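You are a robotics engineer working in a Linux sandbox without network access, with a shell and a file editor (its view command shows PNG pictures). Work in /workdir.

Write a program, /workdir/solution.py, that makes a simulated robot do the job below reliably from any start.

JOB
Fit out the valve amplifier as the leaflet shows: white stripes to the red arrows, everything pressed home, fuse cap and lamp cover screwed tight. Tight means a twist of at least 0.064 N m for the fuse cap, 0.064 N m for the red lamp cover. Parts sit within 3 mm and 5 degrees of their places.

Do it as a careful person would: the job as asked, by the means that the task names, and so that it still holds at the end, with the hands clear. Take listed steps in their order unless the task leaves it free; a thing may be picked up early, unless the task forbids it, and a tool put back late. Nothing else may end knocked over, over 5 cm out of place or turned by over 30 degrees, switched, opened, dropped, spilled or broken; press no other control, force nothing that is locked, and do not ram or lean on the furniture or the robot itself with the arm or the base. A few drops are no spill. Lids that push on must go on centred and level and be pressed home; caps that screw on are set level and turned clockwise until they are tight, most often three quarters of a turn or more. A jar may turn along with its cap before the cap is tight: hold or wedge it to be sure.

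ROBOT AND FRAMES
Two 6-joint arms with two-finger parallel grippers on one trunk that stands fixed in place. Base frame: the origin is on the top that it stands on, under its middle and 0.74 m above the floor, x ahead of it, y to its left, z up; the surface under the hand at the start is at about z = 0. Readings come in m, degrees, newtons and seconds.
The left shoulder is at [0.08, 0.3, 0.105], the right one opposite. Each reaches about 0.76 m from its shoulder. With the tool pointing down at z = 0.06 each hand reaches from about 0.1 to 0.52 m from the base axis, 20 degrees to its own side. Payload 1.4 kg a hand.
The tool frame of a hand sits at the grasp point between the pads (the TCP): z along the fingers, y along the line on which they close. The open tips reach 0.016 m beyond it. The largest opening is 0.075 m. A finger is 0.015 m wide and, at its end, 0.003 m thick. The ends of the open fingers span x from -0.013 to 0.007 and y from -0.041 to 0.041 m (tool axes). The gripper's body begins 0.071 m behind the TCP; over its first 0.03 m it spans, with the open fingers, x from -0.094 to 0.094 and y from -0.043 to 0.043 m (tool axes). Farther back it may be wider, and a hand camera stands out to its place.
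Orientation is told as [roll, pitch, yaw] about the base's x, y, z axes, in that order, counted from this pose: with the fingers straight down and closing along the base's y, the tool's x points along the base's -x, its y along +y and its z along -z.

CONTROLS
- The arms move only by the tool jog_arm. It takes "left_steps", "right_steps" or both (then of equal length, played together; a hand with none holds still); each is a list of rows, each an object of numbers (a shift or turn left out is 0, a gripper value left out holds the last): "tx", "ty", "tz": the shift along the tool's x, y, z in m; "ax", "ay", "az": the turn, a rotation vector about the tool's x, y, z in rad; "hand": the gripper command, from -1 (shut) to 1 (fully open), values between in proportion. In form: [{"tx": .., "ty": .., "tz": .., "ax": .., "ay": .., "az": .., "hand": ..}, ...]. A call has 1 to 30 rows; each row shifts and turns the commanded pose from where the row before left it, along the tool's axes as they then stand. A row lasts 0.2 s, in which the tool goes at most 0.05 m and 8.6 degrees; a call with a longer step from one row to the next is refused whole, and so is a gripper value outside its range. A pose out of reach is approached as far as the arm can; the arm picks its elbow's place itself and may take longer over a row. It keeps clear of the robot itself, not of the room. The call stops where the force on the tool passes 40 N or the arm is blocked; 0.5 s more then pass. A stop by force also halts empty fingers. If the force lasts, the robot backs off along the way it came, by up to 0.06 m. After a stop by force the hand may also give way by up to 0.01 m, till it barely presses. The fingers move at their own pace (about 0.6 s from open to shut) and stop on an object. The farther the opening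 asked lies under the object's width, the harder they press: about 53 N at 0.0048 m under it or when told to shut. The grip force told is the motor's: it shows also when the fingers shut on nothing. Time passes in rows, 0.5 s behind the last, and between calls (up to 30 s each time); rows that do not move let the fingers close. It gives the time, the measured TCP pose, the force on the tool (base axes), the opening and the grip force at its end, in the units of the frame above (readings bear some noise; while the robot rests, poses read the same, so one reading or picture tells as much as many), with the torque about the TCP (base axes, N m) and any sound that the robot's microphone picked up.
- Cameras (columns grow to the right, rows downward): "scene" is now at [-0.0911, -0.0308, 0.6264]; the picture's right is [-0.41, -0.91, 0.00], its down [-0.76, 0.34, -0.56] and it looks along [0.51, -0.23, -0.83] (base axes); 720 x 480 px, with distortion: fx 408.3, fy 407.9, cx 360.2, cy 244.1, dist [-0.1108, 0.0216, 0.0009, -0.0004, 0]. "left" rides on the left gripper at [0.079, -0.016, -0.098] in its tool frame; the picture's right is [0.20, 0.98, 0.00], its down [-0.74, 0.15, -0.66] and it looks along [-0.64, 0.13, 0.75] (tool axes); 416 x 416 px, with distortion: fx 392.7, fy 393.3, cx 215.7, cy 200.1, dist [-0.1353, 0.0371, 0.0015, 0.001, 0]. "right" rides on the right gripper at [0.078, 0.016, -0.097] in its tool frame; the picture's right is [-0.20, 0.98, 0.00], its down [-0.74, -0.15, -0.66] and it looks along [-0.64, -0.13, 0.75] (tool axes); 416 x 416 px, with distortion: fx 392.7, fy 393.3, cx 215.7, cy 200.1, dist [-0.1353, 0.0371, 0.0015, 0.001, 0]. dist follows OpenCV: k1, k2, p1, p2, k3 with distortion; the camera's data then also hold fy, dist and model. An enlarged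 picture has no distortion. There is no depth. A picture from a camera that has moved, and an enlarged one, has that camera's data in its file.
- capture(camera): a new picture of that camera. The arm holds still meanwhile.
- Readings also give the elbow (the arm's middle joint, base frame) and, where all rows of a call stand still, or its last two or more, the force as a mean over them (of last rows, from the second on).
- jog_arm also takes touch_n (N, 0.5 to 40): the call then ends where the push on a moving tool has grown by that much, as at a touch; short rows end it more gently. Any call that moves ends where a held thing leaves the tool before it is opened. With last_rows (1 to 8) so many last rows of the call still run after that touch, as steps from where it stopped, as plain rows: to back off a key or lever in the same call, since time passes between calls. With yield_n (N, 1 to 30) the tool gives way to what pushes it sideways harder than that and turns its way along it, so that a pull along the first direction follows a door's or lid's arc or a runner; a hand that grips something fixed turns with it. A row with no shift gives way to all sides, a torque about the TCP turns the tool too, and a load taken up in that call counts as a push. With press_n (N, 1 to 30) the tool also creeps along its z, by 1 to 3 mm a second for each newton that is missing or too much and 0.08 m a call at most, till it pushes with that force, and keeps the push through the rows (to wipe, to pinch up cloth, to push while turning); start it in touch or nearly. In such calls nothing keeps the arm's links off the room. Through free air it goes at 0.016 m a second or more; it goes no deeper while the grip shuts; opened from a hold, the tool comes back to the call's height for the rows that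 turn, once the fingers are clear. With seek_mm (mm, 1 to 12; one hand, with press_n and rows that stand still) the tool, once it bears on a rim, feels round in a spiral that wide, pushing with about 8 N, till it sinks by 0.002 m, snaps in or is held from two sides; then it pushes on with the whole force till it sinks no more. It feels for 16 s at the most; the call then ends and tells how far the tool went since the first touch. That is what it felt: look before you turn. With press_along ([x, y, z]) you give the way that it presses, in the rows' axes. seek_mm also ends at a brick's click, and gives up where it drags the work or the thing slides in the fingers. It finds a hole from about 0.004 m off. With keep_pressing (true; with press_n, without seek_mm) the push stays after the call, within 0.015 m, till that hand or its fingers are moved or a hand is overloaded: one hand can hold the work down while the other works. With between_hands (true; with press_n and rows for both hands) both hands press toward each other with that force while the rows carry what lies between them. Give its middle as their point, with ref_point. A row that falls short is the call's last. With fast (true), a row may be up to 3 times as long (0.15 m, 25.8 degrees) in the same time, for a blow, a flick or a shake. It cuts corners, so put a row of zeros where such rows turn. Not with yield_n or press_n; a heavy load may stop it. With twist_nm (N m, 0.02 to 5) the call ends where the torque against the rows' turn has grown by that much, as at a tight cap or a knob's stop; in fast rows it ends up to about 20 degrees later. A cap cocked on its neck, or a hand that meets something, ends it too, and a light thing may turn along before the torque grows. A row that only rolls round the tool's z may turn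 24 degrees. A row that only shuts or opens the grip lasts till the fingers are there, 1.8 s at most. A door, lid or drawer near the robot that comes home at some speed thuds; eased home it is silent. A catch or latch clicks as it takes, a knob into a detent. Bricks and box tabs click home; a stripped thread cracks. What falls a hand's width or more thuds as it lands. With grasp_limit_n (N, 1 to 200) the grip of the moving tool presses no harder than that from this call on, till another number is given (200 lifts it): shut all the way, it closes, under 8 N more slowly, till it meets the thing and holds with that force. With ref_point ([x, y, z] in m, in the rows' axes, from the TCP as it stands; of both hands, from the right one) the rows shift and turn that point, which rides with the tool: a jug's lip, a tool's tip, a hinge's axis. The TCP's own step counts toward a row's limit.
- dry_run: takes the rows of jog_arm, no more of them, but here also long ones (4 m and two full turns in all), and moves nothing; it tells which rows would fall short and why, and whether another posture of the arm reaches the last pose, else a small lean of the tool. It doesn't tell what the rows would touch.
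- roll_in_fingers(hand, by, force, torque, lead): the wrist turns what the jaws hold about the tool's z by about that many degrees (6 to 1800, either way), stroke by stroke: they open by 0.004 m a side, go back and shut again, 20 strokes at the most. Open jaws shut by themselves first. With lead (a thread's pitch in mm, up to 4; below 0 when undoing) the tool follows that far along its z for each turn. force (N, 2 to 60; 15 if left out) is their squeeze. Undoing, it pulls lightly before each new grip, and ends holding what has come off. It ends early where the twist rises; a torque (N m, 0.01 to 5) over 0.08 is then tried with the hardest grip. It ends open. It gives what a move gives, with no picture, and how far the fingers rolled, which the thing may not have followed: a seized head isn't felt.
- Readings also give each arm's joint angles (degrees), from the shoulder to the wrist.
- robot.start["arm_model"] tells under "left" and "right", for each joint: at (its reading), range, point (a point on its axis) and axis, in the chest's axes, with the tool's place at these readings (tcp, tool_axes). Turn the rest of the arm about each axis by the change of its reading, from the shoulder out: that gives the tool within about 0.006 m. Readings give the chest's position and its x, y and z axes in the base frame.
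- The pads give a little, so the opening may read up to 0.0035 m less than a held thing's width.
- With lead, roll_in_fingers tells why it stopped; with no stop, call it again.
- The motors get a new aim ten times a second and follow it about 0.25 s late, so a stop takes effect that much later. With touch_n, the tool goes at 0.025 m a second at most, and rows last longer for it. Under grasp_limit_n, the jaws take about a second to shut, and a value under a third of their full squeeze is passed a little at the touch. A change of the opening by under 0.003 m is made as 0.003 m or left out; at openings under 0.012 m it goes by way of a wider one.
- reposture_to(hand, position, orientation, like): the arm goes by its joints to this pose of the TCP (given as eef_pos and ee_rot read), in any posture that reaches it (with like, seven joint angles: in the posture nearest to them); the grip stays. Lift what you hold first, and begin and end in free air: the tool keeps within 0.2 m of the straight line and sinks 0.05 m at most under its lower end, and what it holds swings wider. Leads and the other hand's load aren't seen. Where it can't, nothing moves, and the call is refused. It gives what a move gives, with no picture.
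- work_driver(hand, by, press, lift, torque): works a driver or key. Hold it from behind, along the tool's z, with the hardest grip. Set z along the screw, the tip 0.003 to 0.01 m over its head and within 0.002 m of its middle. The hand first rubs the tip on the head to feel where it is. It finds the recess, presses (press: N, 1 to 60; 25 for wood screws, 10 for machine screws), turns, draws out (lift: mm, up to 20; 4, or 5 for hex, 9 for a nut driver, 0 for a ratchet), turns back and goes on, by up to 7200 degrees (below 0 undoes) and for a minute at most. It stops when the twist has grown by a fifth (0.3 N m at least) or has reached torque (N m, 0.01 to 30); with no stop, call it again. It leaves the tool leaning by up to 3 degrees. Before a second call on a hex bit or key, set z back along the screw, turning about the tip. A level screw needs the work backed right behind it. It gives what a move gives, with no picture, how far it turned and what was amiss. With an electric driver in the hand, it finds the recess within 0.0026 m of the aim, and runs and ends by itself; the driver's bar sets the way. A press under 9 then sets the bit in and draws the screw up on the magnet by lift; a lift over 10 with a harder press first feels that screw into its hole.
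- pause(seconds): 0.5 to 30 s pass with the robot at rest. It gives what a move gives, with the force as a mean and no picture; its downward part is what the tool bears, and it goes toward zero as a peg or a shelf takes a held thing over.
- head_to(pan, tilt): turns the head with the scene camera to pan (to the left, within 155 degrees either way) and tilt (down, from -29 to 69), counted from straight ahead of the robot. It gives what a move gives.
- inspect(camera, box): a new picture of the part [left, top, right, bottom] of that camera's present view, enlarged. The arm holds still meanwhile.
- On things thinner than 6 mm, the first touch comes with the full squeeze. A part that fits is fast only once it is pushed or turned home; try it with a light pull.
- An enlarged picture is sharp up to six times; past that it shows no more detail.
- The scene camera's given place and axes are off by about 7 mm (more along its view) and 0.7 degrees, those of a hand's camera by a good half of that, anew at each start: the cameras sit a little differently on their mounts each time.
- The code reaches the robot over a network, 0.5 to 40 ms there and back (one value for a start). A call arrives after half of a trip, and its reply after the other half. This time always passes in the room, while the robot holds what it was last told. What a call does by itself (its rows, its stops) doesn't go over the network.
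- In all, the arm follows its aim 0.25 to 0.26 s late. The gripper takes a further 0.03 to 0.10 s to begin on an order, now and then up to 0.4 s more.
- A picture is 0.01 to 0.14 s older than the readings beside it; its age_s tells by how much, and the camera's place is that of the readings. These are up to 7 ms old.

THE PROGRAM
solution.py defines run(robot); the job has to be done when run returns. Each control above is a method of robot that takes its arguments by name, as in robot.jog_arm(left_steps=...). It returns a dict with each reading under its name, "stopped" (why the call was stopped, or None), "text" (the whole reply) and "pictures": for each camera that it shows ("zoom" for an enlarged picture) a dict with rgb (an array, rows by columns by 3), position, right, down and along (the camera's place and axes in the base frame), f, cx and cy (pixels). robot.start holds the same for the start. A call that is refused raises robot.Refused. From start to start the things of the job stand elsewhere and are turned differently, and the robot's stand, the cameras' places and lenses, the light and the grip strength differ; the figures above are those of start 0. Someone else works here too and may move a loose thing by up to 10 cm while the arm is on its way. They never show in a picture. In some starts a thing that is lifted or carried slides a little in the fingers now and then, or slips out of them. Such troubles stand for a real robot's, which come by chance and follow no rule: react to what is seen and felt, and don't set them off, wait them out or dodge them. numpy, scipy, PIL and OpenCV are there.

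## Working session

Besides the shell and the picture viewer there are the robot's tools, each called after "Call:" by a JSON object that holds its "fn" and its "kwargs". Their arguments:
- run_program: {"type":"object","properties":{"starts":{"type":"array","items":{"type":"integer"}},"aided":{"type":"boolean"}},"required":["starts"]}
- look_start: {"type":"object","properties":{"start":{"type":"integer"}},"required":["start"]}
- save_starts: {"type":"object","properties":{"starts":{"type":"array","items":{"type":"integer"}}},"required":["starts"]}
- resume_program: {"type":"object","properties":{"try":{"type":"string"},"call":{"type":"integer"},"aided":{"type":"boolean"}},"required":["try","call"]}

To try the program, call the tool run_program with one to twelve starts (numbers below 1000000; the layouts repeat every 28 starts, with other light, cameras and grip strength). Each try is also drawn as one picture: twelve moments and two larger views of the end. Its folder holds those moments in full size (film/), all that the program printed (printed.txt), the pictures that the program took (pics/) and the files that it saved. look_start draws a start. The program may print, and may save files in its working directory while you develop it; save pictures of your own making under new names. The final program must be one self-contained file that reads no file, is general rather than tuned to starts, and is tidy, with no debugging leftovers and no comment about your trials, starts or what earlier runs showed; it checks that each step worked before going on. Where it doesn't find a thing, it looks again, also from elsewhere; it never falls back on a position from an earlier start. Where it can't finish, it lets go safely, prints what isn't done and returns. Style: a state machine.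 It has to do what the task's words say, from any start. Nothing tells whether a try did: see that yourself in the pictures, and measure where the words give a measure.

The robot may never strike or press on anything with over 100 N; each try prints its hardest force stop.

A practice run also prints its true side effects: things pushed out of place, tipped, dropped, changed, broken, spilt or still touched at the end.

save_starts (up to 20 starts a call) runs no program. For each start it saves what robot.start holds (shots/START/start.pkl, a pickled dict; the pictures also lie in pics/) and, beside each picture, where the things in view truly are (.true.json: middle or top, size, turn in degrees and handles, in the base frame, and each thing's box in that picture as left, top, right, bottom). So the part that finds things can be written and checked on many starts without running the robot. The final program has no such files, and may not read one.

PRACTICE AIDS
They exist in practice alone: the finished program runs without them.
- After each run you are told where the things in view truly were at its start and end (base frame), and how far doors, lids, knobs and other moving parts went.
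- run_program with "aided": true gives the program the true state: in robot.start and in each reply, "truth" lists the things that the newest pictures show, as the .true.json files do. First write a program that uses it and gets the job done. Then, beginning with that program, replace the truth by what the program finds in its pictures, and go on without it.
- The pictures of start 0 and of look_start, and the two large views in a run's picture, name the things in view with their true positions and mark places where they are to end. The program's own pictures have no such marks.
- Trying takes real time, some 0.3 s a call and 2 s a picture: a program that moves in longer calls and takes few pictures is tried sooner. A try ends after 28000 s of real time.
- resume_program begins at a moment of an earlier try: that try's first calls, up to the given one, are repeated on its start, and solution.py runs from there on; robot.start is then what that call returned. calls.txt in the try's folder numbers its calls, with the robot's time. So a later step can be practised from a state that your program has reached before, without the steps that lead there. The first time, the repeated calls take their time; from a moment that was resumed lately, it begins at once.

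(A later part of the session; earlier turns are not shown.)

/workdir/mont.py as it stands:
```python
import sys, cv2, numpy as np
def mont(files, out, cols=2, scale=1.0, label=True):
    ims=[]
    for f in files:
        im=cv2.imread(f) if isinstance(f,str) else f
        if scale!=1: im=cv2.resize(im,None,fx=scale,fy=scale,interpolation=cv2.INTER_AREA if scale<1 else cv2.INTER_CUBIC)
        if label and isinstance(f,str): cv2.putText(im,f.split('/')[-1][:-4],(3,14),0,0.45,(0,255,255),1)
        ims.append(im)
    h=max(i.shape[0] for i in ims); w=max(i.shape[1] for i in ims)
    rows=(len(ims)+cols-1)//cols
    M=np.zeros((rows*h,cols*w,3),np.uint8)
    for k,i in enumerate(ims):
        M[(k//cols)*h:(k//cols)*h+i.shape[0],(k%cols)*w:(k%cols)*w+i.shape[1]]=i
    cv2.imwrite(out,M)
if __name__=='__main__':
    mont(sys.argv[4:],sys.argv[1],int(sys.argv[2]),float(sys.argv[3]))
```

```bash
cd /workdir; cat src/30_rig.py; cat dev/wrap.py
```

```text
# ----------------------------------------------------------------------------
# The robot, moved in true (calibrated) poses
# ----------------------------------------------------------------------------

FULL_OPENING = 0.075
ROW_SECONDS = 0.2
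JOINT_LAG, MOST_BEND = 0.2 * DEG, 11 * DEG
STIFFNESS = np.array([85.0, 85.0, 85.0, 12.0, 12.0, 12.0])
ROW_KEYS = ("tx", "ty", "tz", "ax", "ay", "az")
ROW_LIMITS = np.array([0.049, 8.4 * DEG])


def straight_poses(start, end, count):
    """Evenly spaced poses after the start, up to the end."""
    step = step_between(start, end)
    shares = np.arange(1, count + 1)[:, None] / count
    return start @ pose(Rotation.from_rotvec(shares * step[3:]).as_matrix(), shares * step[:3])


def rows_through(poses):
    return [dict(zip(ROW_KEYS, map(float, step))) for step in step_between(np.array(poses[:-1]), np.array(poses[1:]))]


def bent(side, joints, point, force):
    """What the soft arm has to be told, so that in this posture a point of the tool exerts that force."""
    return joints + slopes(lambda posture: apply(tool_pose(side, posture), point), joints)[1].T @ force / STIFFNESS


class Rig:
    """The arms, the head and the cameras."""

    def __init__(self, robot):
        self.robot, self.reply = robot, robot.start
        self.calibration = Calibration(robot.start)
        self.commanded = {side: read_tool(robot.start, side) for side in SIDES}
        self.lenses = {name: Picture(name, data) for name, data in robot.start["pictures"].items()}
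        self.aim = {side: FULL_OPENING for side in SIDES}
        self.stopped, self.heard = set(), ""

    def call(self, control, **arguments):
        try:
            reply = getattr(self.robot, control)(**arguments)
        except self.robot.Refused as refusal:
            raise Trouble(f"{control} was refused: {refusal}") from None
        self.heard += "".join(line for line in reply["text"].splitlines() if line.startswith("heard"))
        if "left_eef_pos" in reply:
            self.reply = reply
            for side in SIDES:
                self.calibration.arm_moved(side, self.read_joints(side))
        return reply

    def read_joints(self, side):
        joints = joints_for(side, read_tool(self.reply, side))
        told = np.array(self.reply[side + "_joint angles"])[[0, 1, 3, 4, 5, 6]] * DEG
        return joints if np.all(abs(joints - told) < 1 * DEG) else told

    def joints(self, side):
        return self.calibration.true_joints(side, self.read_joints(side))

    def tool(self, side):
        return tool_pose(side, self.joints(side))

    def width(self, side):
        return self.reply[side + "_width"]

    def latches(self):
        """How many more snaps than pops have been heard."""
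        return self.heard.count("snap") - self.heard.count("pop")

    def twist(self, side):
        """The torque on the tool about the upright."""
        return self.reply[side + "_ft_torque"][2]

    # Looking

    def turn_head(self, point):
        offset = point - self.lenses["scene"].told[:3, 3]
        tilt = np.arctan2(-offset[2], np.hypot(offset[0], offset[1]))
        self.call("head_to", pan=float(np.clip(heading(offset) / DEG, -150, 150)), tilt=float(np.clip(tilt / DEG, -25, 68)))
        self.calibration.head_moved()
        return self.look("scene")

    def look(self, camera):
        picture = Picture(camera, self.call("capture", camera=camera)["pictures"][camera])
        self.calibration.locate(picture)
        self.lenses[camera] = picture
        return picture

    def lens(self, camera):
        """The camera as it stands now, for telling where things will show."""
        lens = self.lenses[camera]
        view = Picture.__new__(Picture)
        view.__dict__.update(lens.__dict__)
        if camera != "scene":
            view.told = read_tool(self.reply, camera) @ self.calibration.nominal_mount[camera]
        self.calibration.locate(view)
        return view

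    def look_closely(self, camera, points, border=0.01):
        """An enlarged picture of these points, or None if they are out of view."""
        lens, points = self.lens(camera), np.reshape(points, (-1, 3))
        pixels = lens.project(points)
        if pixels.min() < -2000 or not lens.holds(pixels.mean(0), 4):
            return None
        half = (np.ptp(pixels, axis=0) / 2 + border / lens.scale_at(points.mean(0)))
        half = np.maximum(half, lens.size / 12)
        middle = (pixels.min(0) + pixels.max(0)) / 2
        low, high = np.maximum(middle - half, 0), np.minimum(middle + half, lens.size - 1)
        if np.all(high - low > 0.8 * lens.size):
            return self.look(camera)
        reply = self.call("inspect", camera=camera, box=[int(round(v)) for v in (*low, *high)])
        picture = Picture(camera, reply["pictures"]["zoom"])
        self.calibration.locate(picture)
        return picture

    # Moving

    def jog(self, side, joints, opening=None, **options):
        """Runs through true postures, one for each row. The fingers narrow in the first row or widen in the last."""
        joints = np.reshape(joints, (-1, 6))
        if np.isnan(joints).any():
            raise Trouble("a pose is out of reach")
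        anchors = np.unique(np.r_[np.arange(0, len(joints), 5), len(joints) - 1])
        errors = np.array([joints[k] - self.calibration.read_joints(side, joints[k]) for k in anchors])
        errors = np.column_stack([np.interp(np.arange(len(joints)), anchors, column) for column in errors.T])
        poses, limits = [self.commanded[side]], ROW_LIMITS * (3 if options.get("fast") else 1)
        for target in tool_pose(side, np.clip(joints - errors, JOINT_LOW, JOINT_HIGH)):
            sizes = np.linalg.norm(step_between(poses[-1], target).reshape(2, 3), axis=1)
            poses += list(straight_poses(poses[-1], target, 1 + int(max(sizes / limits))))
        rows = rows_through(poses)
        if opening is not None:
            rows[0 if opening < self.aim[side] else -1]["hand"] = self.grip_command(side, opening)
        for first in range(0, len(rows), 30):
            reply = self.call("jog_arm", **{side + "_steps": rows[first:first + 30]}, **options)
            if reply["stopped"] or "out of reach" in reply["text"]:
                self.commanded[side] = read_tool(reply, side)
                self.stopped.add(side)
                if reply["stopped"]:
                    raise Trouble(f"the {side} arm has stopped: {reply['stopped']}")
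                self.relax(side)
                if np.any(np.linalg.norm(step_between(self.commanded[side], poses[-1]).reshape(2, 3), axis=1) > (0.004, 3 * DEG)):
                    raise Astray(f"a pose is out of the {side} arm's reach")
                return
        self.commanded[side] = poses[-1]

    def would_reach(self, side, tool):
        """Whether the robot lets the tool come to a pose, however near to its own body that is."""
        joints = joints_for(side, shifted(tool, 0.002 * unit(arm_root(side) * (1, 1, 0) - tool[:3, 3])))
        if np.isnan(joints).any() or own_arm_gaps(side, joints)[0] > 0.005:
            return True
        way = np.linspace(self.read_joints(side), self.calibration.read_joints(side, joints), 5)[1:]
        return "no clear posture" not in self.call("dry_run", **{side + "_steps": rows_through([self.commanded[side], *tool_pose(side, way)])})["text"]

    def relax(self, side):
        """After a stop, makes the pose in which the arm stands exactly its commanded one."""
        if side in self.stopped:
            self.stopped.remove(side)
            told, reply = read_tool(self.reply, side), self.reply
            self.call("reposture_to", hand=side, position=reply[side + "_eef_pos"], orientation=reply[side + "_ee_rot"])
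            self.commanded[side] = told

    def grip_command(self, side, opening):
        self.aim[side] = float(np.clip(opening, 0, FULL_OPENING))
        return 2 * self.aim[side] / FULL_OPENING - 1

    def set_fingers(self, side, opening, squeeze=200.0):
        if self.call("jog_arm", **{side + "_steps": [{"hand": self.grip_command(side, opening)}]}, grasp_limit_n=squeeze)["stopped"]:
            self.stopped.add(side)
        self.relax(side)

    def glide(self, side, target, speed=0.08, lead=0.0):
        """Moves the tool in a straight line; the lead is added to the joints to make up for their lag."""
        start = self.tool(side)
        step = step_between(start, target)
        count = int(np.ceil(max(np.linalg.norm(step[:3]) / (speed * ROW_SECONDS), np.linalg.norm(step[3:]) / (6 * DEG), 1)))
        self.jog(side, joints_for(side, straight_poses(start, target, count)) + lead)

    def lead_toward(self, side, target):
        """By how much the joints have to be told past a pose to get there."""
        return JOINT_LAG * np.clip((joints_for(side, target) - self.joints(side)) / JOINT_LAG, -1, 1)

    def push(self, side, point, force):
        """Bends the soft arm so that a point of the tool pushes straight down; returns how high the point then is."""
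        told = self.calibration.true_joints(side, joints_for(side, self.commanded[side]))
        goal = bent(side, self.joints(side), point, -UP * force)
        try:
            self.jog(side, told + np.array([0.4, 0.75, 1, 1])[:, None] * (goal - told))
        except Trouble:
            self.relax(side)
        return apply(self.tool(side), point)[2]

    def most_push(self, side, point):
        """The hardest such push under which the wrist does not give too much."""
        joints = self.joints(side)
        return MOST_BEND / abs(bent(side, joints, point, -UP) - joints).max()

    def ease(self, side):
        """Takes the push off the arm."""
        told = self.calibration.true_joints(side, joints_for(side, self.commanded[side]))
        self.jog(side, np.linspace(told, self.joints(side), 3)[1:])


class Descent:
    """Brings a point of the tool exactly over a place and lowers it from there.

    Friction leaves each joint short of its aim by a steady amount if it always comes from
    the same side, so each approach starts a little higher and learns from the one before.
    """

    def __init__(self, rig, side, point, target):
        self.rig, self.side, self.point, self.target = rig, side, point, target
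        run_up = joints_for(side, shifted(target, 0.007 * UP)) - joints_for(side, target)
        self.run_up = np.copysign(np.maximum(abs(run_up), 0.7 * DEG), run_up)
        self.lead = -JOINT_LAG * np.sign(self.run_up)

    def miss(self):
        return apply(self.rig.tool(self.side), self.point) - apply(self.target, self.point)

    def hover_at(self, target, tolerance):
        self.target, goal = target, joints_for(self.side, target)
        for _ in range(4):
            self.rig.jog(self.side, [goal + self.run_up] * 2 + [goal + share * self.run_up + self.lead for share in (0.4, 0)])
            self.lead = np.clip(self.lead + goal - self.rig.joints(self.side), -6 * JOINT_LAG, 6 * JOINT_LAG)
            if np.linalg.norm(self.miss()[:2]) < tolerance:
                return

    def sink(self, depth, speed=0.02):
        """Goes down by so much; returns how far the point has stayed above that."""
        start, self.target = self.target, shifted(self.target, -depth * UP)
        poses = straight_poses(start, self.target, int(np.ceil(max(abs(depth) / (speed * ROW_SECONDS), 1))))
        self.rig.jog(self.side, joints_for(self.side, poses) + self.lead)
        return self.miss()[2]

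    def feel_down(self, rim, level):
        """Lowers the point in short steps past a rim, till it is held up or at the level; returns how high it then is."""
        for stop in np.unique(np.maximum(rim - np.r_[0.004, np.arange(0.009, 0.08, 0.01)], level - 0.001))[::-1]:
            short = self.sink(max(apply(self.target, self.point)[2] - stop, 0), 0.02 if stop > rim - 0.01 else 0.05)
            if short > 0.0028 and self.sink(0.0025) - short > 0.0012:
                break
        return apply(self.rig.tool(self.side), self.point)[2]
"""Dev harness: logs states, saves annotated pictures and a record of looks."""
import sys,time,pickle,warnings,traceback,os; sys.path.insert(0,'/workdir/dev'); warnings.simplefilter('ignore')
import sol
from sol import *
np.set_printoptions(precision=1,suppress=True,linewidth=220)
_f=open('log.txt','w'); _t=time.time(); J=[None]; TR=[[]]; TC=[None]; N=[0]; LIMIT=[1500]
def L(*a): print('%4.0f'%(J[0].rig.reply['clock'] if J[0] else 0),*a,file=_f,flush=True)
def extra(r): return ' | '.join(l for l in r['text'].split('\n') if not l.startswith(('left_','right_','chest','head','clock','left joints','right joints','truth')))
def around(obj,name,after=None,before=None):
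    f=getattr(obj,name)
    def g(*a,**k):
        s=before(*a,**k) if before else None
        r=f(*a,**k)
        if after: after(r,s,*a,**k)
        return r
    setattr(obj,name,g)
def ch(p): return apply(inverse(J[0].bench.chassis),p)*1000
def truth_of(part):
    if TC[0] is None or J[0].bench is None: return None
    G=J[0].bench.chassis@inverse(TC[0]); T=[(apply(G,t['centre']),t) for t in TR[0] if t['name']==part.kind.name and 'centre' in t]
    if not T: return None
    c,t=min(T,key=lambda e:np.linalg.norm(e[0]-part.middle)); return c,wrap(t.get('yaw',0)*DEG+heading(G[:3,0])),t.get('tilt')
def vs(part):
    t=truth_of(part)
    return '' if t is None else 'err %s tyaw %.0f/%.0f ttilt %s'%((part.middle-t[0])*1000,t[1]/DEG,heading(part.frame[:3,0 if part.stands else 2])/DEG,t[2])
def line(im,p,pts,col,closed=False):
    px=p.project(pts)
    if px.min()>-3000: cv2.polylines(im,[np.round((px*2+.5)*16).astype(np.int32)],closed,col,1,cv2.LINE_AA,4)
def outline(im,p,kind,frame,col):
    for h in (0,kind.length) if not kind.stripe else (.002,.014,.033,kind.length):
        line(im,p,apply(frame,kind.radius_at(h)*circle(24)+h*UP),col,True)
    if kind.stripe: line(im,p,apply(frame,[(.0143,0,.012),(.0143,0,.016)]),(0,0,255))
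def shot(tag,sight,part,**k):
    N[0]+=1; p=sight.picture; im=cv2.resize(p.rgb[...,::-1].copy(),None,fx=2,fy=2,interpolation=cv2.INTER_CUBIC)
    outline(im,p,part.kind,part.frame,(0,255,0)); cv2.putText(im,'%d %s %s'%(N[0],tag,part.kind.name),(5,22),0,.7,(0,255,255),2)
    os.makedirs('m',exist_ok=True); cv2.imwrite('m/%03d.jpg'%N[0],im); rig=J[0].rig; B=J[0].bench
    d=dict(p.__dict__); d['rgb']=cv2.imencode('.png',p.rgb)[1]
    pickle.dump(dict(tag=tag,pic=d,kind=part.kind.name,frame=part.frame,truth=truth_of(part),gains=J[0].eyes.gains[p.camera],joints={s:rig.joints(s) for s in SIDES},width={s:rig.width(s) for s in SIDES},
      chassis=B.chassis,rack=B.rack,tray=B.tray,leaflet=B.leaflet,parts=[(q.kind.name,q.frame,q.quality,q.fitted) for q in B.parts if q is not part],**k),open('m/%03d.pkl'%N[0],'wb'))
    return '#%d'%N[0]
def harness(robot,steps=None,kinds=None):
    job=Job(robot); J[0]=job; rig=job.rig
    if steps:
        for s in job.seats: s.done=s.step not in steps or bool(kinds and s.kind not in kinds)
    FO=lambda side:np.array(rig.reply[side+'_contact_force'])
    def jogged(side,joints,*a,**k): Q['jog']=np.reshape(joints,(-1,6))
    around(rig,'jog',before=jogged)
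    def called(r,s,control,**k):
        if 'truth' in r and control in('capture','inspect'):
            TR[0]=r['truth']
            for t in r['truth']:
                if t['name']=='amplifier chassis': TC[0]=flat_pose(*t['centre'][:2],(t['yaw']+90)*DEG)@pose(place=(-.0045,.002,0))
        if r.get('stopped') or 'heard' in r['text'] or 'out of reach' in r['text']: L('   !',control,extra(r)[:300])
        if 'out of reach' in r['text'] and control=='jog_arm': L('     rows',np.round(Q['jog'][::3]/DEG).astype(int).tolist())
    around(rig,'call',called)
    for st in State:
        if st is State.DONE: continue
        def make(st,f):
            def g():
                t=time.process_time()
                if rig.reply['clock']>LIMIT[0] and st is State.CHOOSE: L('TIME LIMIT'); return State.FINISH
                if rig.reply['clock']>LIMIT[0]+150: raise RuntimeError('time limit')
                try: r=f()
                except Trouble as e: L('TROUBLE in',st.value,':',e); raise
                B=job.bench; x=''
                if st in(State.SURVEY,State.SEARCH): x=str([(k.name,int(B.missing(k))) for k in KINDS if B.missing(k)])+' unseen %d'%len(job.eyes.unseen)
                if st is State.CHOOSE and r is State.APPROACH: x='=== %s at %s stands %d may_seat %d cost %.1f %s'%(job.part.kind.name,ch(job.part.middle),job.part.stands,job.may_seat,job.pick.cost,job.pick.side)
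                if st is State.CARRY: x='-> %s %s'%('SEAT' if isinstance(job.place,Seat) else 'hole' if isinstance(job.place,Hole) else 'stand' if job.frame[2,2]>.8 else 'lay',ch(job.frame[:3,3]))+' toolz %s'%(rig.tool(job.arms.side)[:3,2]*100)
                L(st.value,'cpu %.1f'%(time.process_time()-t),x); return r
            return g
        setattr(job,st.value,make(st,getattr(job,st.value)))
    def refitted(r,s,sight,bench,part,*a):
        if sight.picture.camera!='scene' and part is job.part: L('   check',shot('check',sight,part,prior=s),'q %.2f'%r,'moved',(part.frame[:3,3]-s[:3,3])*1000,'stripe',int(part.stripe_seen),'or',int(part.oriented),vs(part))
    around(sol,'refit',refitted,lambda sight,bench,part,*a:part.frame.copy())
    Q={}
    _fs=sol.find_stripe
    def held(r,s,sight,part,tool):
        Q.update(held=r)
        if r<.5*part.kind.least: L('   MISTAKEN',shot('hand',sight,part,prior=part.frame,level=None),'q %.2f'%r,vs(part))
    around(sol,'fit_held',held); around(sol,'find_stripe',lambda r,s,*a:Q.update(stripe=r))
    around(Eyes,'register',lambda r,s,*a:Q.update(reg=r))
    around(Bench,'push_chassis',None,lambda b,c:L('   CHASSIS PUSHED',step_between(b.chassis,c)*1000))
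    around(Eyes,'give_up',lambda r,s,e,part:L('   GIVE UP',part.kind.name,ch(part.middle)))
    around(rig.calibration,'take_in_level',lambda r,s,p,point,level:L('   level %.1f'%((point[2]-level)*1000),'->',(apply(r,point)-point)*1000))
    def looked(r,s,eyes,target=None,level=None):
        part=eyes.arms.held; d=step_between(s,eyes.arms.grip)
        L('   inhand',shot('hand',r,part,prior=rig.tool(eyes.arms.side)@s,level=level),'q %.2f'%Q['held'],'reg',Q['reg'],'stripe',int(Q.get('stripe',0)),'d',d[:3]*1000,d[3:]/DEG,'foot',ch(part.frame[:3,3]),vs(part))
    around(Eyes,'look_in_hand',looked,lambda eyes,*a,**k:eyes.arms.grip.copy())
    around(Eyes,'find_holder',lambda r,s,eyes,sight,kind,place:L('   holder',ch(r),'d',(r-place)*1000))
    around(sol,'rack_holes',lambda r,s,*a:Q.update(holes=len(r[0])))
    def racked(r,s,eyes,sight,doubt):
        B=job.bench; c=sight.picture.camera; d=(sight.picture.frame@inverse(s[1]))
        L('   rack',c,'n',Q['holes'],r,'el %.0f'%(np.arcsin(-sight.picture.frame[2,2])/DEG),'d',(B.rack[:2,3]-s[0][:2,3])*1000,'%.1f'%(heading((inverse(s[0])@B.rack)[:3,0])/DEG),'cam moved',(apply(d,B.rack[:3,3])-B.rack[:3,3])*1000,Rotation.from_matrix(d[:3,:3]).as_rotvec()/DEG)
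    around(Eyes,'find_rack',racked,lambda eyes,sight,doubt:(job.bench.rack.copy(),sight.picture.frame.copy()))
    around(rig,'push',lambda r,s,side,point,force:L('   push',force,'foot',ch(apply(rig.tool(side),point)),'F',FO(side)))
    around(sol,'pinched',None,lambda *a:sys._getframe(2).f_code.co_name=='take' and L('   take w %.1f'%(rig.width(job.pick.side)*1000),'miss',(rig.tool(job.pick.side)-job.pick.tool)[:3,3]*1000,'F',FO(job.pick.side),'toolz',job.pick.tool[:3,2]*100,'lean %.0f'%(np.arccos(-job.pick.tool[:3,2]@job.part.frame[:3,2])/DEG)))
    around(Hands,'settle_at',lambda r,s,h,tool,*a:rig.reply['clock']-s>2.4 and L('   settled in %.1f s'%(rig.reply['clock']-s),(rig.tool(job.arms.side)-tool)[:3,3]*1000),lambda *a:rig.reply['clock'])
    around(sol,'fit_near',lambda r,s,sight,*a:Q.update(near=r,sight=sight))
    def confirmed(r,s,eyes,part):
        f,m=Q['near']; x=''; p=Part(part.kind,f.copy())
        if part.kind.stripe: x='stripe %d %.1f'%(_fs(Q['sight'],p),wrap(heading(p.frame[:3,0])-heading(job.bench.chassis[:3,0])-np.pi)/DEG)
        t=truth_of(part)
        if t and part.kind.stripe: x+=' TRUEYAW %.1f'%(wrap(t[1]-heading(job.bench.chassis[:3,0]))/DEG)
        L('   CONFIRM',shot('confirm',Q['sight'],p,prior=part.frame),part.kind.name,'q %.2f'%m,'d',(f[:3,3]-part.frame[:3,3])*1000,'tilt %.1f'%(np.arccos(f[2,2])/DEG),vs(part),x)
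    around(Eyes,'find_seated',confirmed)
    foot=lambda:ch(apply(rig.tool(job.arms.side),job.arms.grip[:3,3]))
    around(Hands,'slide_in',lambda r,s,h,place,frame,way:L('   slide',way,'->',r,'foot',foot(),'aim',ch(frame[:3,3])))
    around(Hands,'lower_in',lambda r,s,h,place,frame:L('   lower ->',r,'foot',foot(),'aim',ch(frame[:3,3])))
    around(Hands,'touch_rim',lambda r,s,h,place,frame:L('   touch_rim ->',r,'foot',foot(),'aim',ch(frame[:3,3])))
    around(Hands,'stir',None,lambda h,frame,height,radius:L('   stir %.1f from'%(radius*1000),foot(),'F',FO(job.arms.side)))
    around(Descent,'hover_at',lambda r,s,d,*a:L('   hover miss',d.miss()*1000))
    around(rig,'twist',lambda r,s,side:L('   twist %.2f'%r,'w %.1f'%(rig.width(side)*1000),'z %.1f'%(rig.tool(side)[2,3]*1000),'F',FO(side)))
    around(rig,'would_reach',lambda r,s,side,tool:r or L('   would not reach',side,own_arm_gaps(side,joints_for(side,tool))*1000))
    return job
def go(job):
    try: job.run()
    except Exception: L(traceback.format_exc()); print('CRASH')
    L('END real %.0f cpu %.0f'%(time.time()-_t,time.process_time()))
def inject(job,what,kinds):
    """practice-only faults: what in unseen/stripe/drop/dropmat/dropin"""
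    left={k:2 if what=='unseen' else 1 for k in kinds}; rig=job.rig
    def due():
        if job.part and left.get(job.part.kind,0)>0: left[job.part.kind]-=1; L('INJECT',what); return True
    def drop():
        s=job.arms.side; rig.set_fingers(s,rig.width(s)+.012); rig.call('pause',seconds=1); rig.glide(s,shifted(rig.tool(s),.03*UP)); rig.set_fingers(s,0)
    if what in('unseen','stripe'):
        f=Eyes.find_seated
        def g(e,part):
            r=f(e,part)
            if what=='unseen': return None if due() else r
            if r and r.stripe_seen and rig.latches()>0 and due(): r.frame=r.frame@spun(6*DEG)
            return r
        Eyes.find_seated=g
    elif what=='dropin': around(Hands,'press_home',None,lambda *a:due() and (drop(),job.hands.make_sure_of_hold()))
    elif what=='drop': around(Hands,'insert',None,lambda *a:due() and drop())
    elif what=='dropmat': around(job,'carry',None,lambda *a:due() and (drop(),job.hands.make_sure_of_hold()))
```

```bash
cd /workdir; rm -f /tmp/a.png; python3 mont.py /tmp/a.png 4 0.5 runs/040_start37/m/{249,250,251,252,253,254,255,256}.jpg; grep -n "#24[6-9]\|#25[0-6]" -A3 runs/040_start37/log.txt | grep -v "hover miss" | head -60
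```

```text
1046:2454    check #246 q 0.70 moved [-0.5 -0.2 -0.9] stripe 0 or 1 
1047:2456    check #247 q 0.81 moved [0.9 2.2 0.1] stripe 0 or 1 
1048-2456    level 0.2 -> [-0.   0.  -0.2]
1049-2456 approach cpu 0.9 
1050-2459    take w 19.1 miss [-0.   0.1 -1.2] F [ 1.8 -0.4  1. ] toolz [ 11.9  -0.4 -99.3] lean 8
1051:2460    inhand #248 q 0.86 reg 0 stripe 0 d [ 0.1  0.1 -0.1] [ 0.5 -0.3 -0. ] foot [-105.6 -310.9   39.3] 
1052-2460 grasp cpu 0.4 
1053-2465 carry cpu 0.9 -> SEAT [-63.5 150.   59. ] toolz [ -7.1  12.7 -98.9]
1054:2465    inhand #249 q 0.78 reg 0 stripe 0 d [-0.   0.4  0.3] [ 0.3 -0.2 -0. ] foot [-61.4 149.2  85.1] 
1055-2465    holder [-63.5 150.   55.5] d [0. 0. 0.]
1056:2466    inhand #250 q 0.76 reg 0 stripe 0 d [-0.5 -0.6 -0.2] [0.1 0.1 0. ] foot [-63.8 149.7  81.5] 
1057-2466    holder [-63.5 150.   55.5] d [0. 0. 0.]
1059-2474    push 4.0 foot [-63.  153.2  70.9] F [-1.  -1.1  2.6]
--
1061:2474    inhand #251 q 0.81 reg 0 stripe 0 d [-1.   0.8 -1.6] [0.1 0.  0. ] foot [-62.8 154.5  69.3] 
1062-2474    holder [-63.5 150.   55.5] d [0. 0. 0.]
1064-2486    push 4.0 foot [-60.8 154.8  69.6] F [-0.2 -0.4  3.8]
--
1066:2486    inhand #252 q 0.76 reg 0 stripe 0 d [-0.5 -0.2 -0.8] [-0.1 -0.2  0. ] foot [-61.3 155.2  68.8] 
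1067-2486    holder [-63.5 150.   55.5] d [0. 0. 0.]
1069-2497    push 4.0 foot [-58.7 154.8  68.5] F [-0.2 -1.6  3.7]
--
1071:2497    inhand #253 q 0.80 reg 0 stripe 0 d [0.4 0.2 0.4] [-0.   0.1 -0. ] foot [-58.4 154.5  68.9] 
1072-2497    holder [-63.5 150.   55.5] d [0. 0. 0.]
1074-2506    push 4.0 foot [-62.9 155.3  69. ] F [-2.4 -2.5  1.4]
--
1076:2506    inhand #254 q 0.76 reg 0 stripe 0 d [-0.6 -0.3 -0.3] [ 0.  -0.2 -0. ] foot [-63.4 155.7  68.7] 
1077-2506    holder [-63.5 150.   55.5] d [0. 0. 0.]
1079-2516    push 4.0 foot [-60.4 155.7  68.8] F [0.9 2.  4.4]
--
1081:2516    inhand #255 q 0.78 reg 0 stripe 0 d [0.4 0.2 0.3] [-0.1  0.2 -0. ] foot [-60.  155.4  69.2] 
1082-2516    holder [-63.5 150.   55.5] d [0. 0. 0.]
1083-2516 TROUBLE in insert : the cream knob does not go in
1084-2518 recover cpu 0.0 
--
1086:2520    inhand #256 q 0.55 reg 0 stripe 0 d [0.7 0.  0.7] [-0.2  0.4 -0. ] foot [-60.5 150.1  81. ] 
1087-2520    holder [-63.5 150.   55.5] d [0. 0. 0.]
1089-2529    push 4.0 foot [-60.1 155.3  69.8] F [-2.7 -2.5  1.2]
```

View /tmp/a.png

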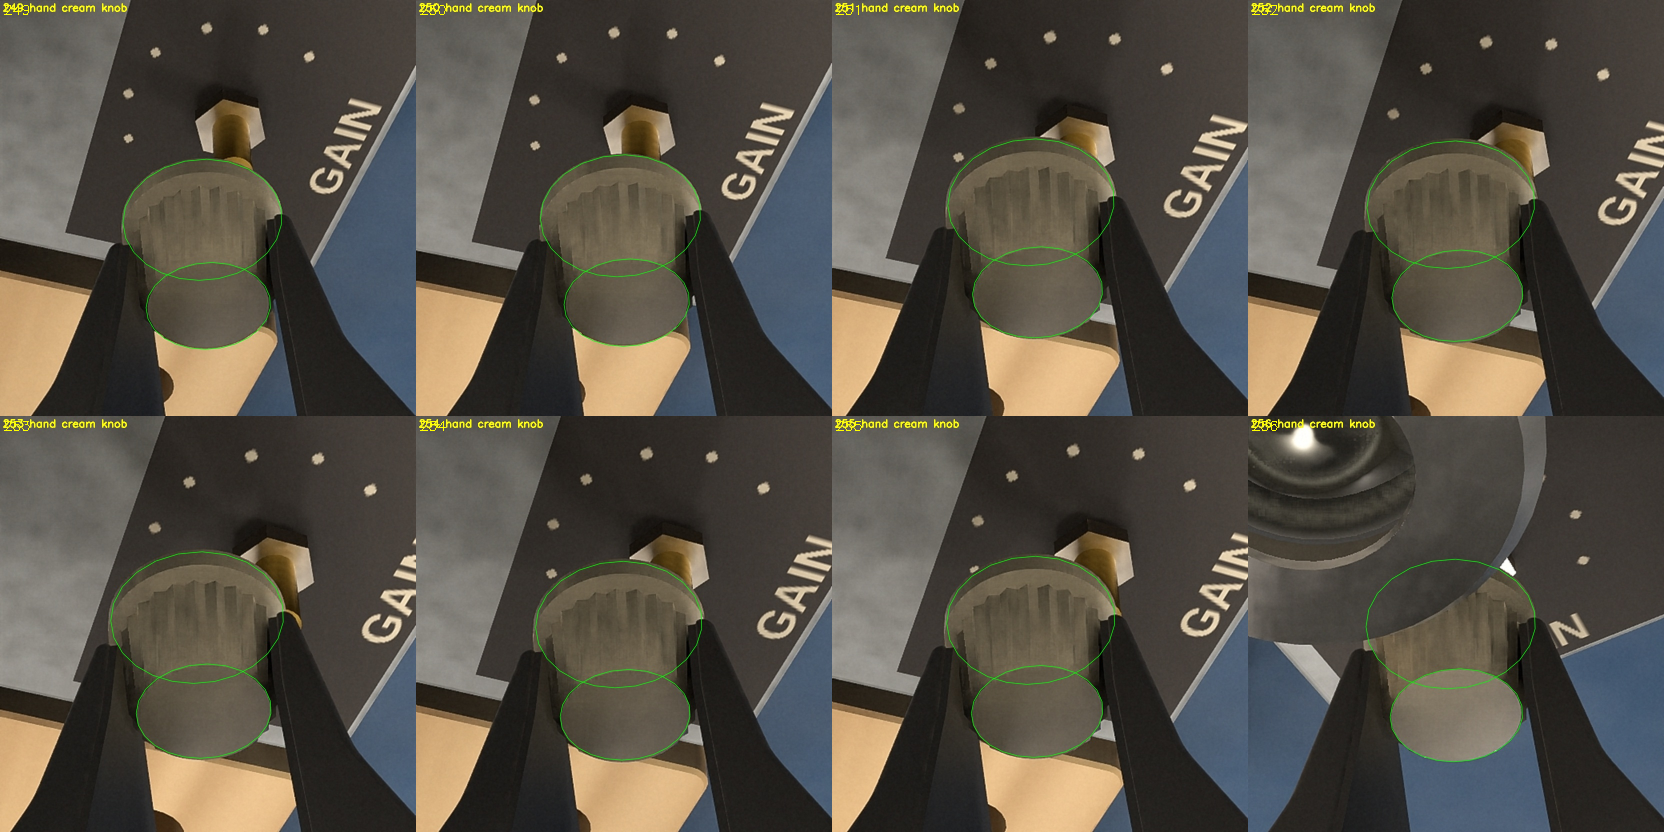

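```bash
cd /workdir; cat dev/rec.py; cat /tmp/w/t6.py; ls runs/040_start37/ | head -20; ls runs/040_start37/pics | wc -l; ls runs/040_start37/pics | tail -5
```

```text
from data import *
KIND={k.name:k for k in KINDS+[FUSE_POST,LAMP_POST]}
def recs(pattern,tags=None,kinds=None):
    out=[]
    for f in sorted(glob.glob('/workdir/runs/'+pattern+'/m/*.pkl')):
        d=pickle.load(open(f,'rb'))
        if (tags and d['tag'] not in tags) or (kinds and not any(k in d['kind'] for k in kinds)): continue
        d['p']=thaw(d['pic']); d['name']=f.split('/')[3].replace('start','')+'#'+f[-7:-4]; out.append(d)
    return out
def bench_for(d):
    B=Bench(d['chassis']); B.rack,B.tray,B.leaflet=d['rack'],d['tray'],d['leaflet']; B.parts=[Part(KIND[n],f,quality=q,fitted=x) for n,f,q,x in d['parts']]; return B
def sight_for(d,B=None):
    B=B or bench_for(d); return Sight(d['p'],d['gains'],Screens(bodies_for(d,B,d['p'].camera)+[s.corners() for p in B.parts if p.sure for s in p.solids()]))
def unroll(p,frame,zr,half,res=.00008):
    """picture resampled on the plane through the axis that faces the camera"""
    F=along_axis(frame[:3,2],frame[:3,3],p.frame[:3,3]-frame[:3,3])
    z,y=np.meshgrid(np.arange(*zr,res),np.arange(-half,half,res))
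    return np.ascontiguousarray(sample(p.rgb,p.project(apply(F,np.stack([0*y,y,z],-1))))[...,::-1])
def overlay(d,kind,frame,s,size=460,text=''):
    p=d['p']; loc,_=CONTOURS[kind].edges(apply(inverse(frame),p.frame[:3,3]),max(kind.radius/MM/14,.4)); P=apply(frame,loc); ok=s.sees(P); px=p.project(P[ok] if ok.any() else P)
    c=(px.min(0)+px.max(0))/2; k=size/(np.ptp(px,axis=0).max()*1.15+10); M=np.array([[k,0,size/2-k*c[0]],[0,k,size/2-k*c[1]]])
    im=cv2.warpAffine(p.rgb[...,::-1].copy(),M,(size,size),flags=cv2.INTER_CUBIC); im=(255*(im/255)**.75).astype(np.uint8)
    for x in (px-c)*k+size/2: cv2.circle(im,tuple(np.round(x*16).astype(int)),12,(0,255,0),-1,cv2.LINE_AA,4)
    cv2.putText(im,d['name']+' '+text,(3,14),0,.45,(0,255,255)); return im
def shape_of(d):
    k=KIND[d['kind']]; return FUSE_IN_STAND if k is FUSE and abs(d['frame'][2,3]-TRAY_TOP)<.003 and d['tag']!='hand' else k
import sys; sys.path.insert(0,'/workdir/dev')
from rec import *
import re
V=lambda s:np.array([float(x) for x in s.split()])
rows=[]
for f in sorted(glob.glob('/workdir/runs/040_start*/log.txt')):
    kind=None; on=False
    for l in open(f):
        m=re.search(r'=== (.*?) at',l)
        if m: kind=m[1]; on=False
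        if '-> SEAT' in l and kind=='valve shield': on=True; stirs=0; num=None; end=''
        if not on: continue
        m=re.search(r'inhand #(\d+)',l)
        if m and not stirs: num=int(m[1])
        stirs+='stir' in l
        m=re.search(r'lower -> (\w+) foot \[(.*?)\] aim \[(.*?)\]',l)
        if m: off=V(m[2])-V(m[3]); aim=V(m[3])
        if 'CONFIRM' in l or 'TROUBLE' in l:
            on=False; rows.append((f,num,aim,off,stirs,'POP' if 'TROUBLE' in l else ''))
pickle.dump(rows,open('/tmp/w/sh.pkl','wb'))
for f,num,aim,off,stirs,x in rows:
    d=pickle.load(open(f[:-7]+'m/%03d.pkl'%num,'rb')); d['p']=thaw(d['pic']); B=bench_for(d); place=apply(B.chassis,(aim[0]/1000,aim[1]/1000,.045))
    B.parts=[q for q in B.parts if np.linalg.norm(q.frame[:3,3]-place)>.01]+[Part(SHIELD,d['frame'],quality=1)]
    s=sight_for(d,B); o=[]
    for k,z in((SHORT,.045),):
        p=place*(1,1,0)+z*UP; fr,met=fit_edges(s,k,pose(place=p),p,.0018*np.eye(6)[:2]); o.append('%s q %.2f'%(np.round((fr[:3,3]-p)[:2]*1000,1),met))
        fr,met=fit_near(s,k,pose(place=p),p,.0018*np.eye(6)[:2],1.5*circle(6)[:,:2]); o.append('%s q %.2f'%(np.round((fr[:3,3]-p)[:2]*1000,1),met))
    print(f.split('start')[1][:2],num,'y%3.0f'%aim[1],'off',np.round(off,1),'stirs',stirs,x,*o)
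calls.txt
film
film.png
log.txt
m
pics
printed.txt
solution.py
1000
980_right.png
982_right.json
982_right.png
984_right.json
984_right.png
```

```bash
cd /workdir; for r in runs/040_start*; do echo $r; grep -c "inhand" $r/log.txt; awk '/-> SEAT/{s=1} /insert cpu|TROUBLE|set_down cpu/{s=0} s&&/inhand/{for(i=1;i<=NF;i++) if($i=="reg") printf "%s ", $(i+1)}' $r/log.txt; echo; done
```

```text
runs/040_start31
144
18 0 0 20 0 27 10 0 0 0 13 0 0 0 0 0 0 0 0 0 0 0 
runs/040_start33
108
8 8 16 9 0 8 8 27 0 0 0 16 5 0 9 11 10 11 0 13 12 10 16 18 18 11 
runs/040_start37
181
0 16 17 0 16 0 0 0 0 0 0 7 5 0 0 0 0 0 0 0 0 0 0 0 0 0 0 0 0 0 0 0 0 0 0 0 0 0 0 0 0 0 0 0 0 0 0 0 13 13 0 0 0 0 8 7 7 5 0 0 0 0 0 0 0 0 0 0 0 0 0 0 0 0 0 0 0 0 0 30 27 26 26 26 0 0 0 7 
runs/040_start39
168
10 8 8 0 10 11 0 0 0 10 0 6 0 0 0 0 0 0 10 12 18 14 15 0 11 
runs/040_start40
101
11 13 0 18 0 11 12 7 6 10 0 0 0 12 0 9 0 0 26 15 25 8 22 
runs/040_start43
97
0 11 0 20 0 11 9 13 0 0 0 21 0 0 0 8 0 10 9 21 21 22 0 5 0 
runs/040_start46
70
11 0 0 22 0 11 12 5 0 0 0 7 0 
runs/040_start50
124
8 10 0 24 0 0 10 0 0 7 0 0 0 5 0 0 0 0 0 0 0 10 26 7 10 9 
```

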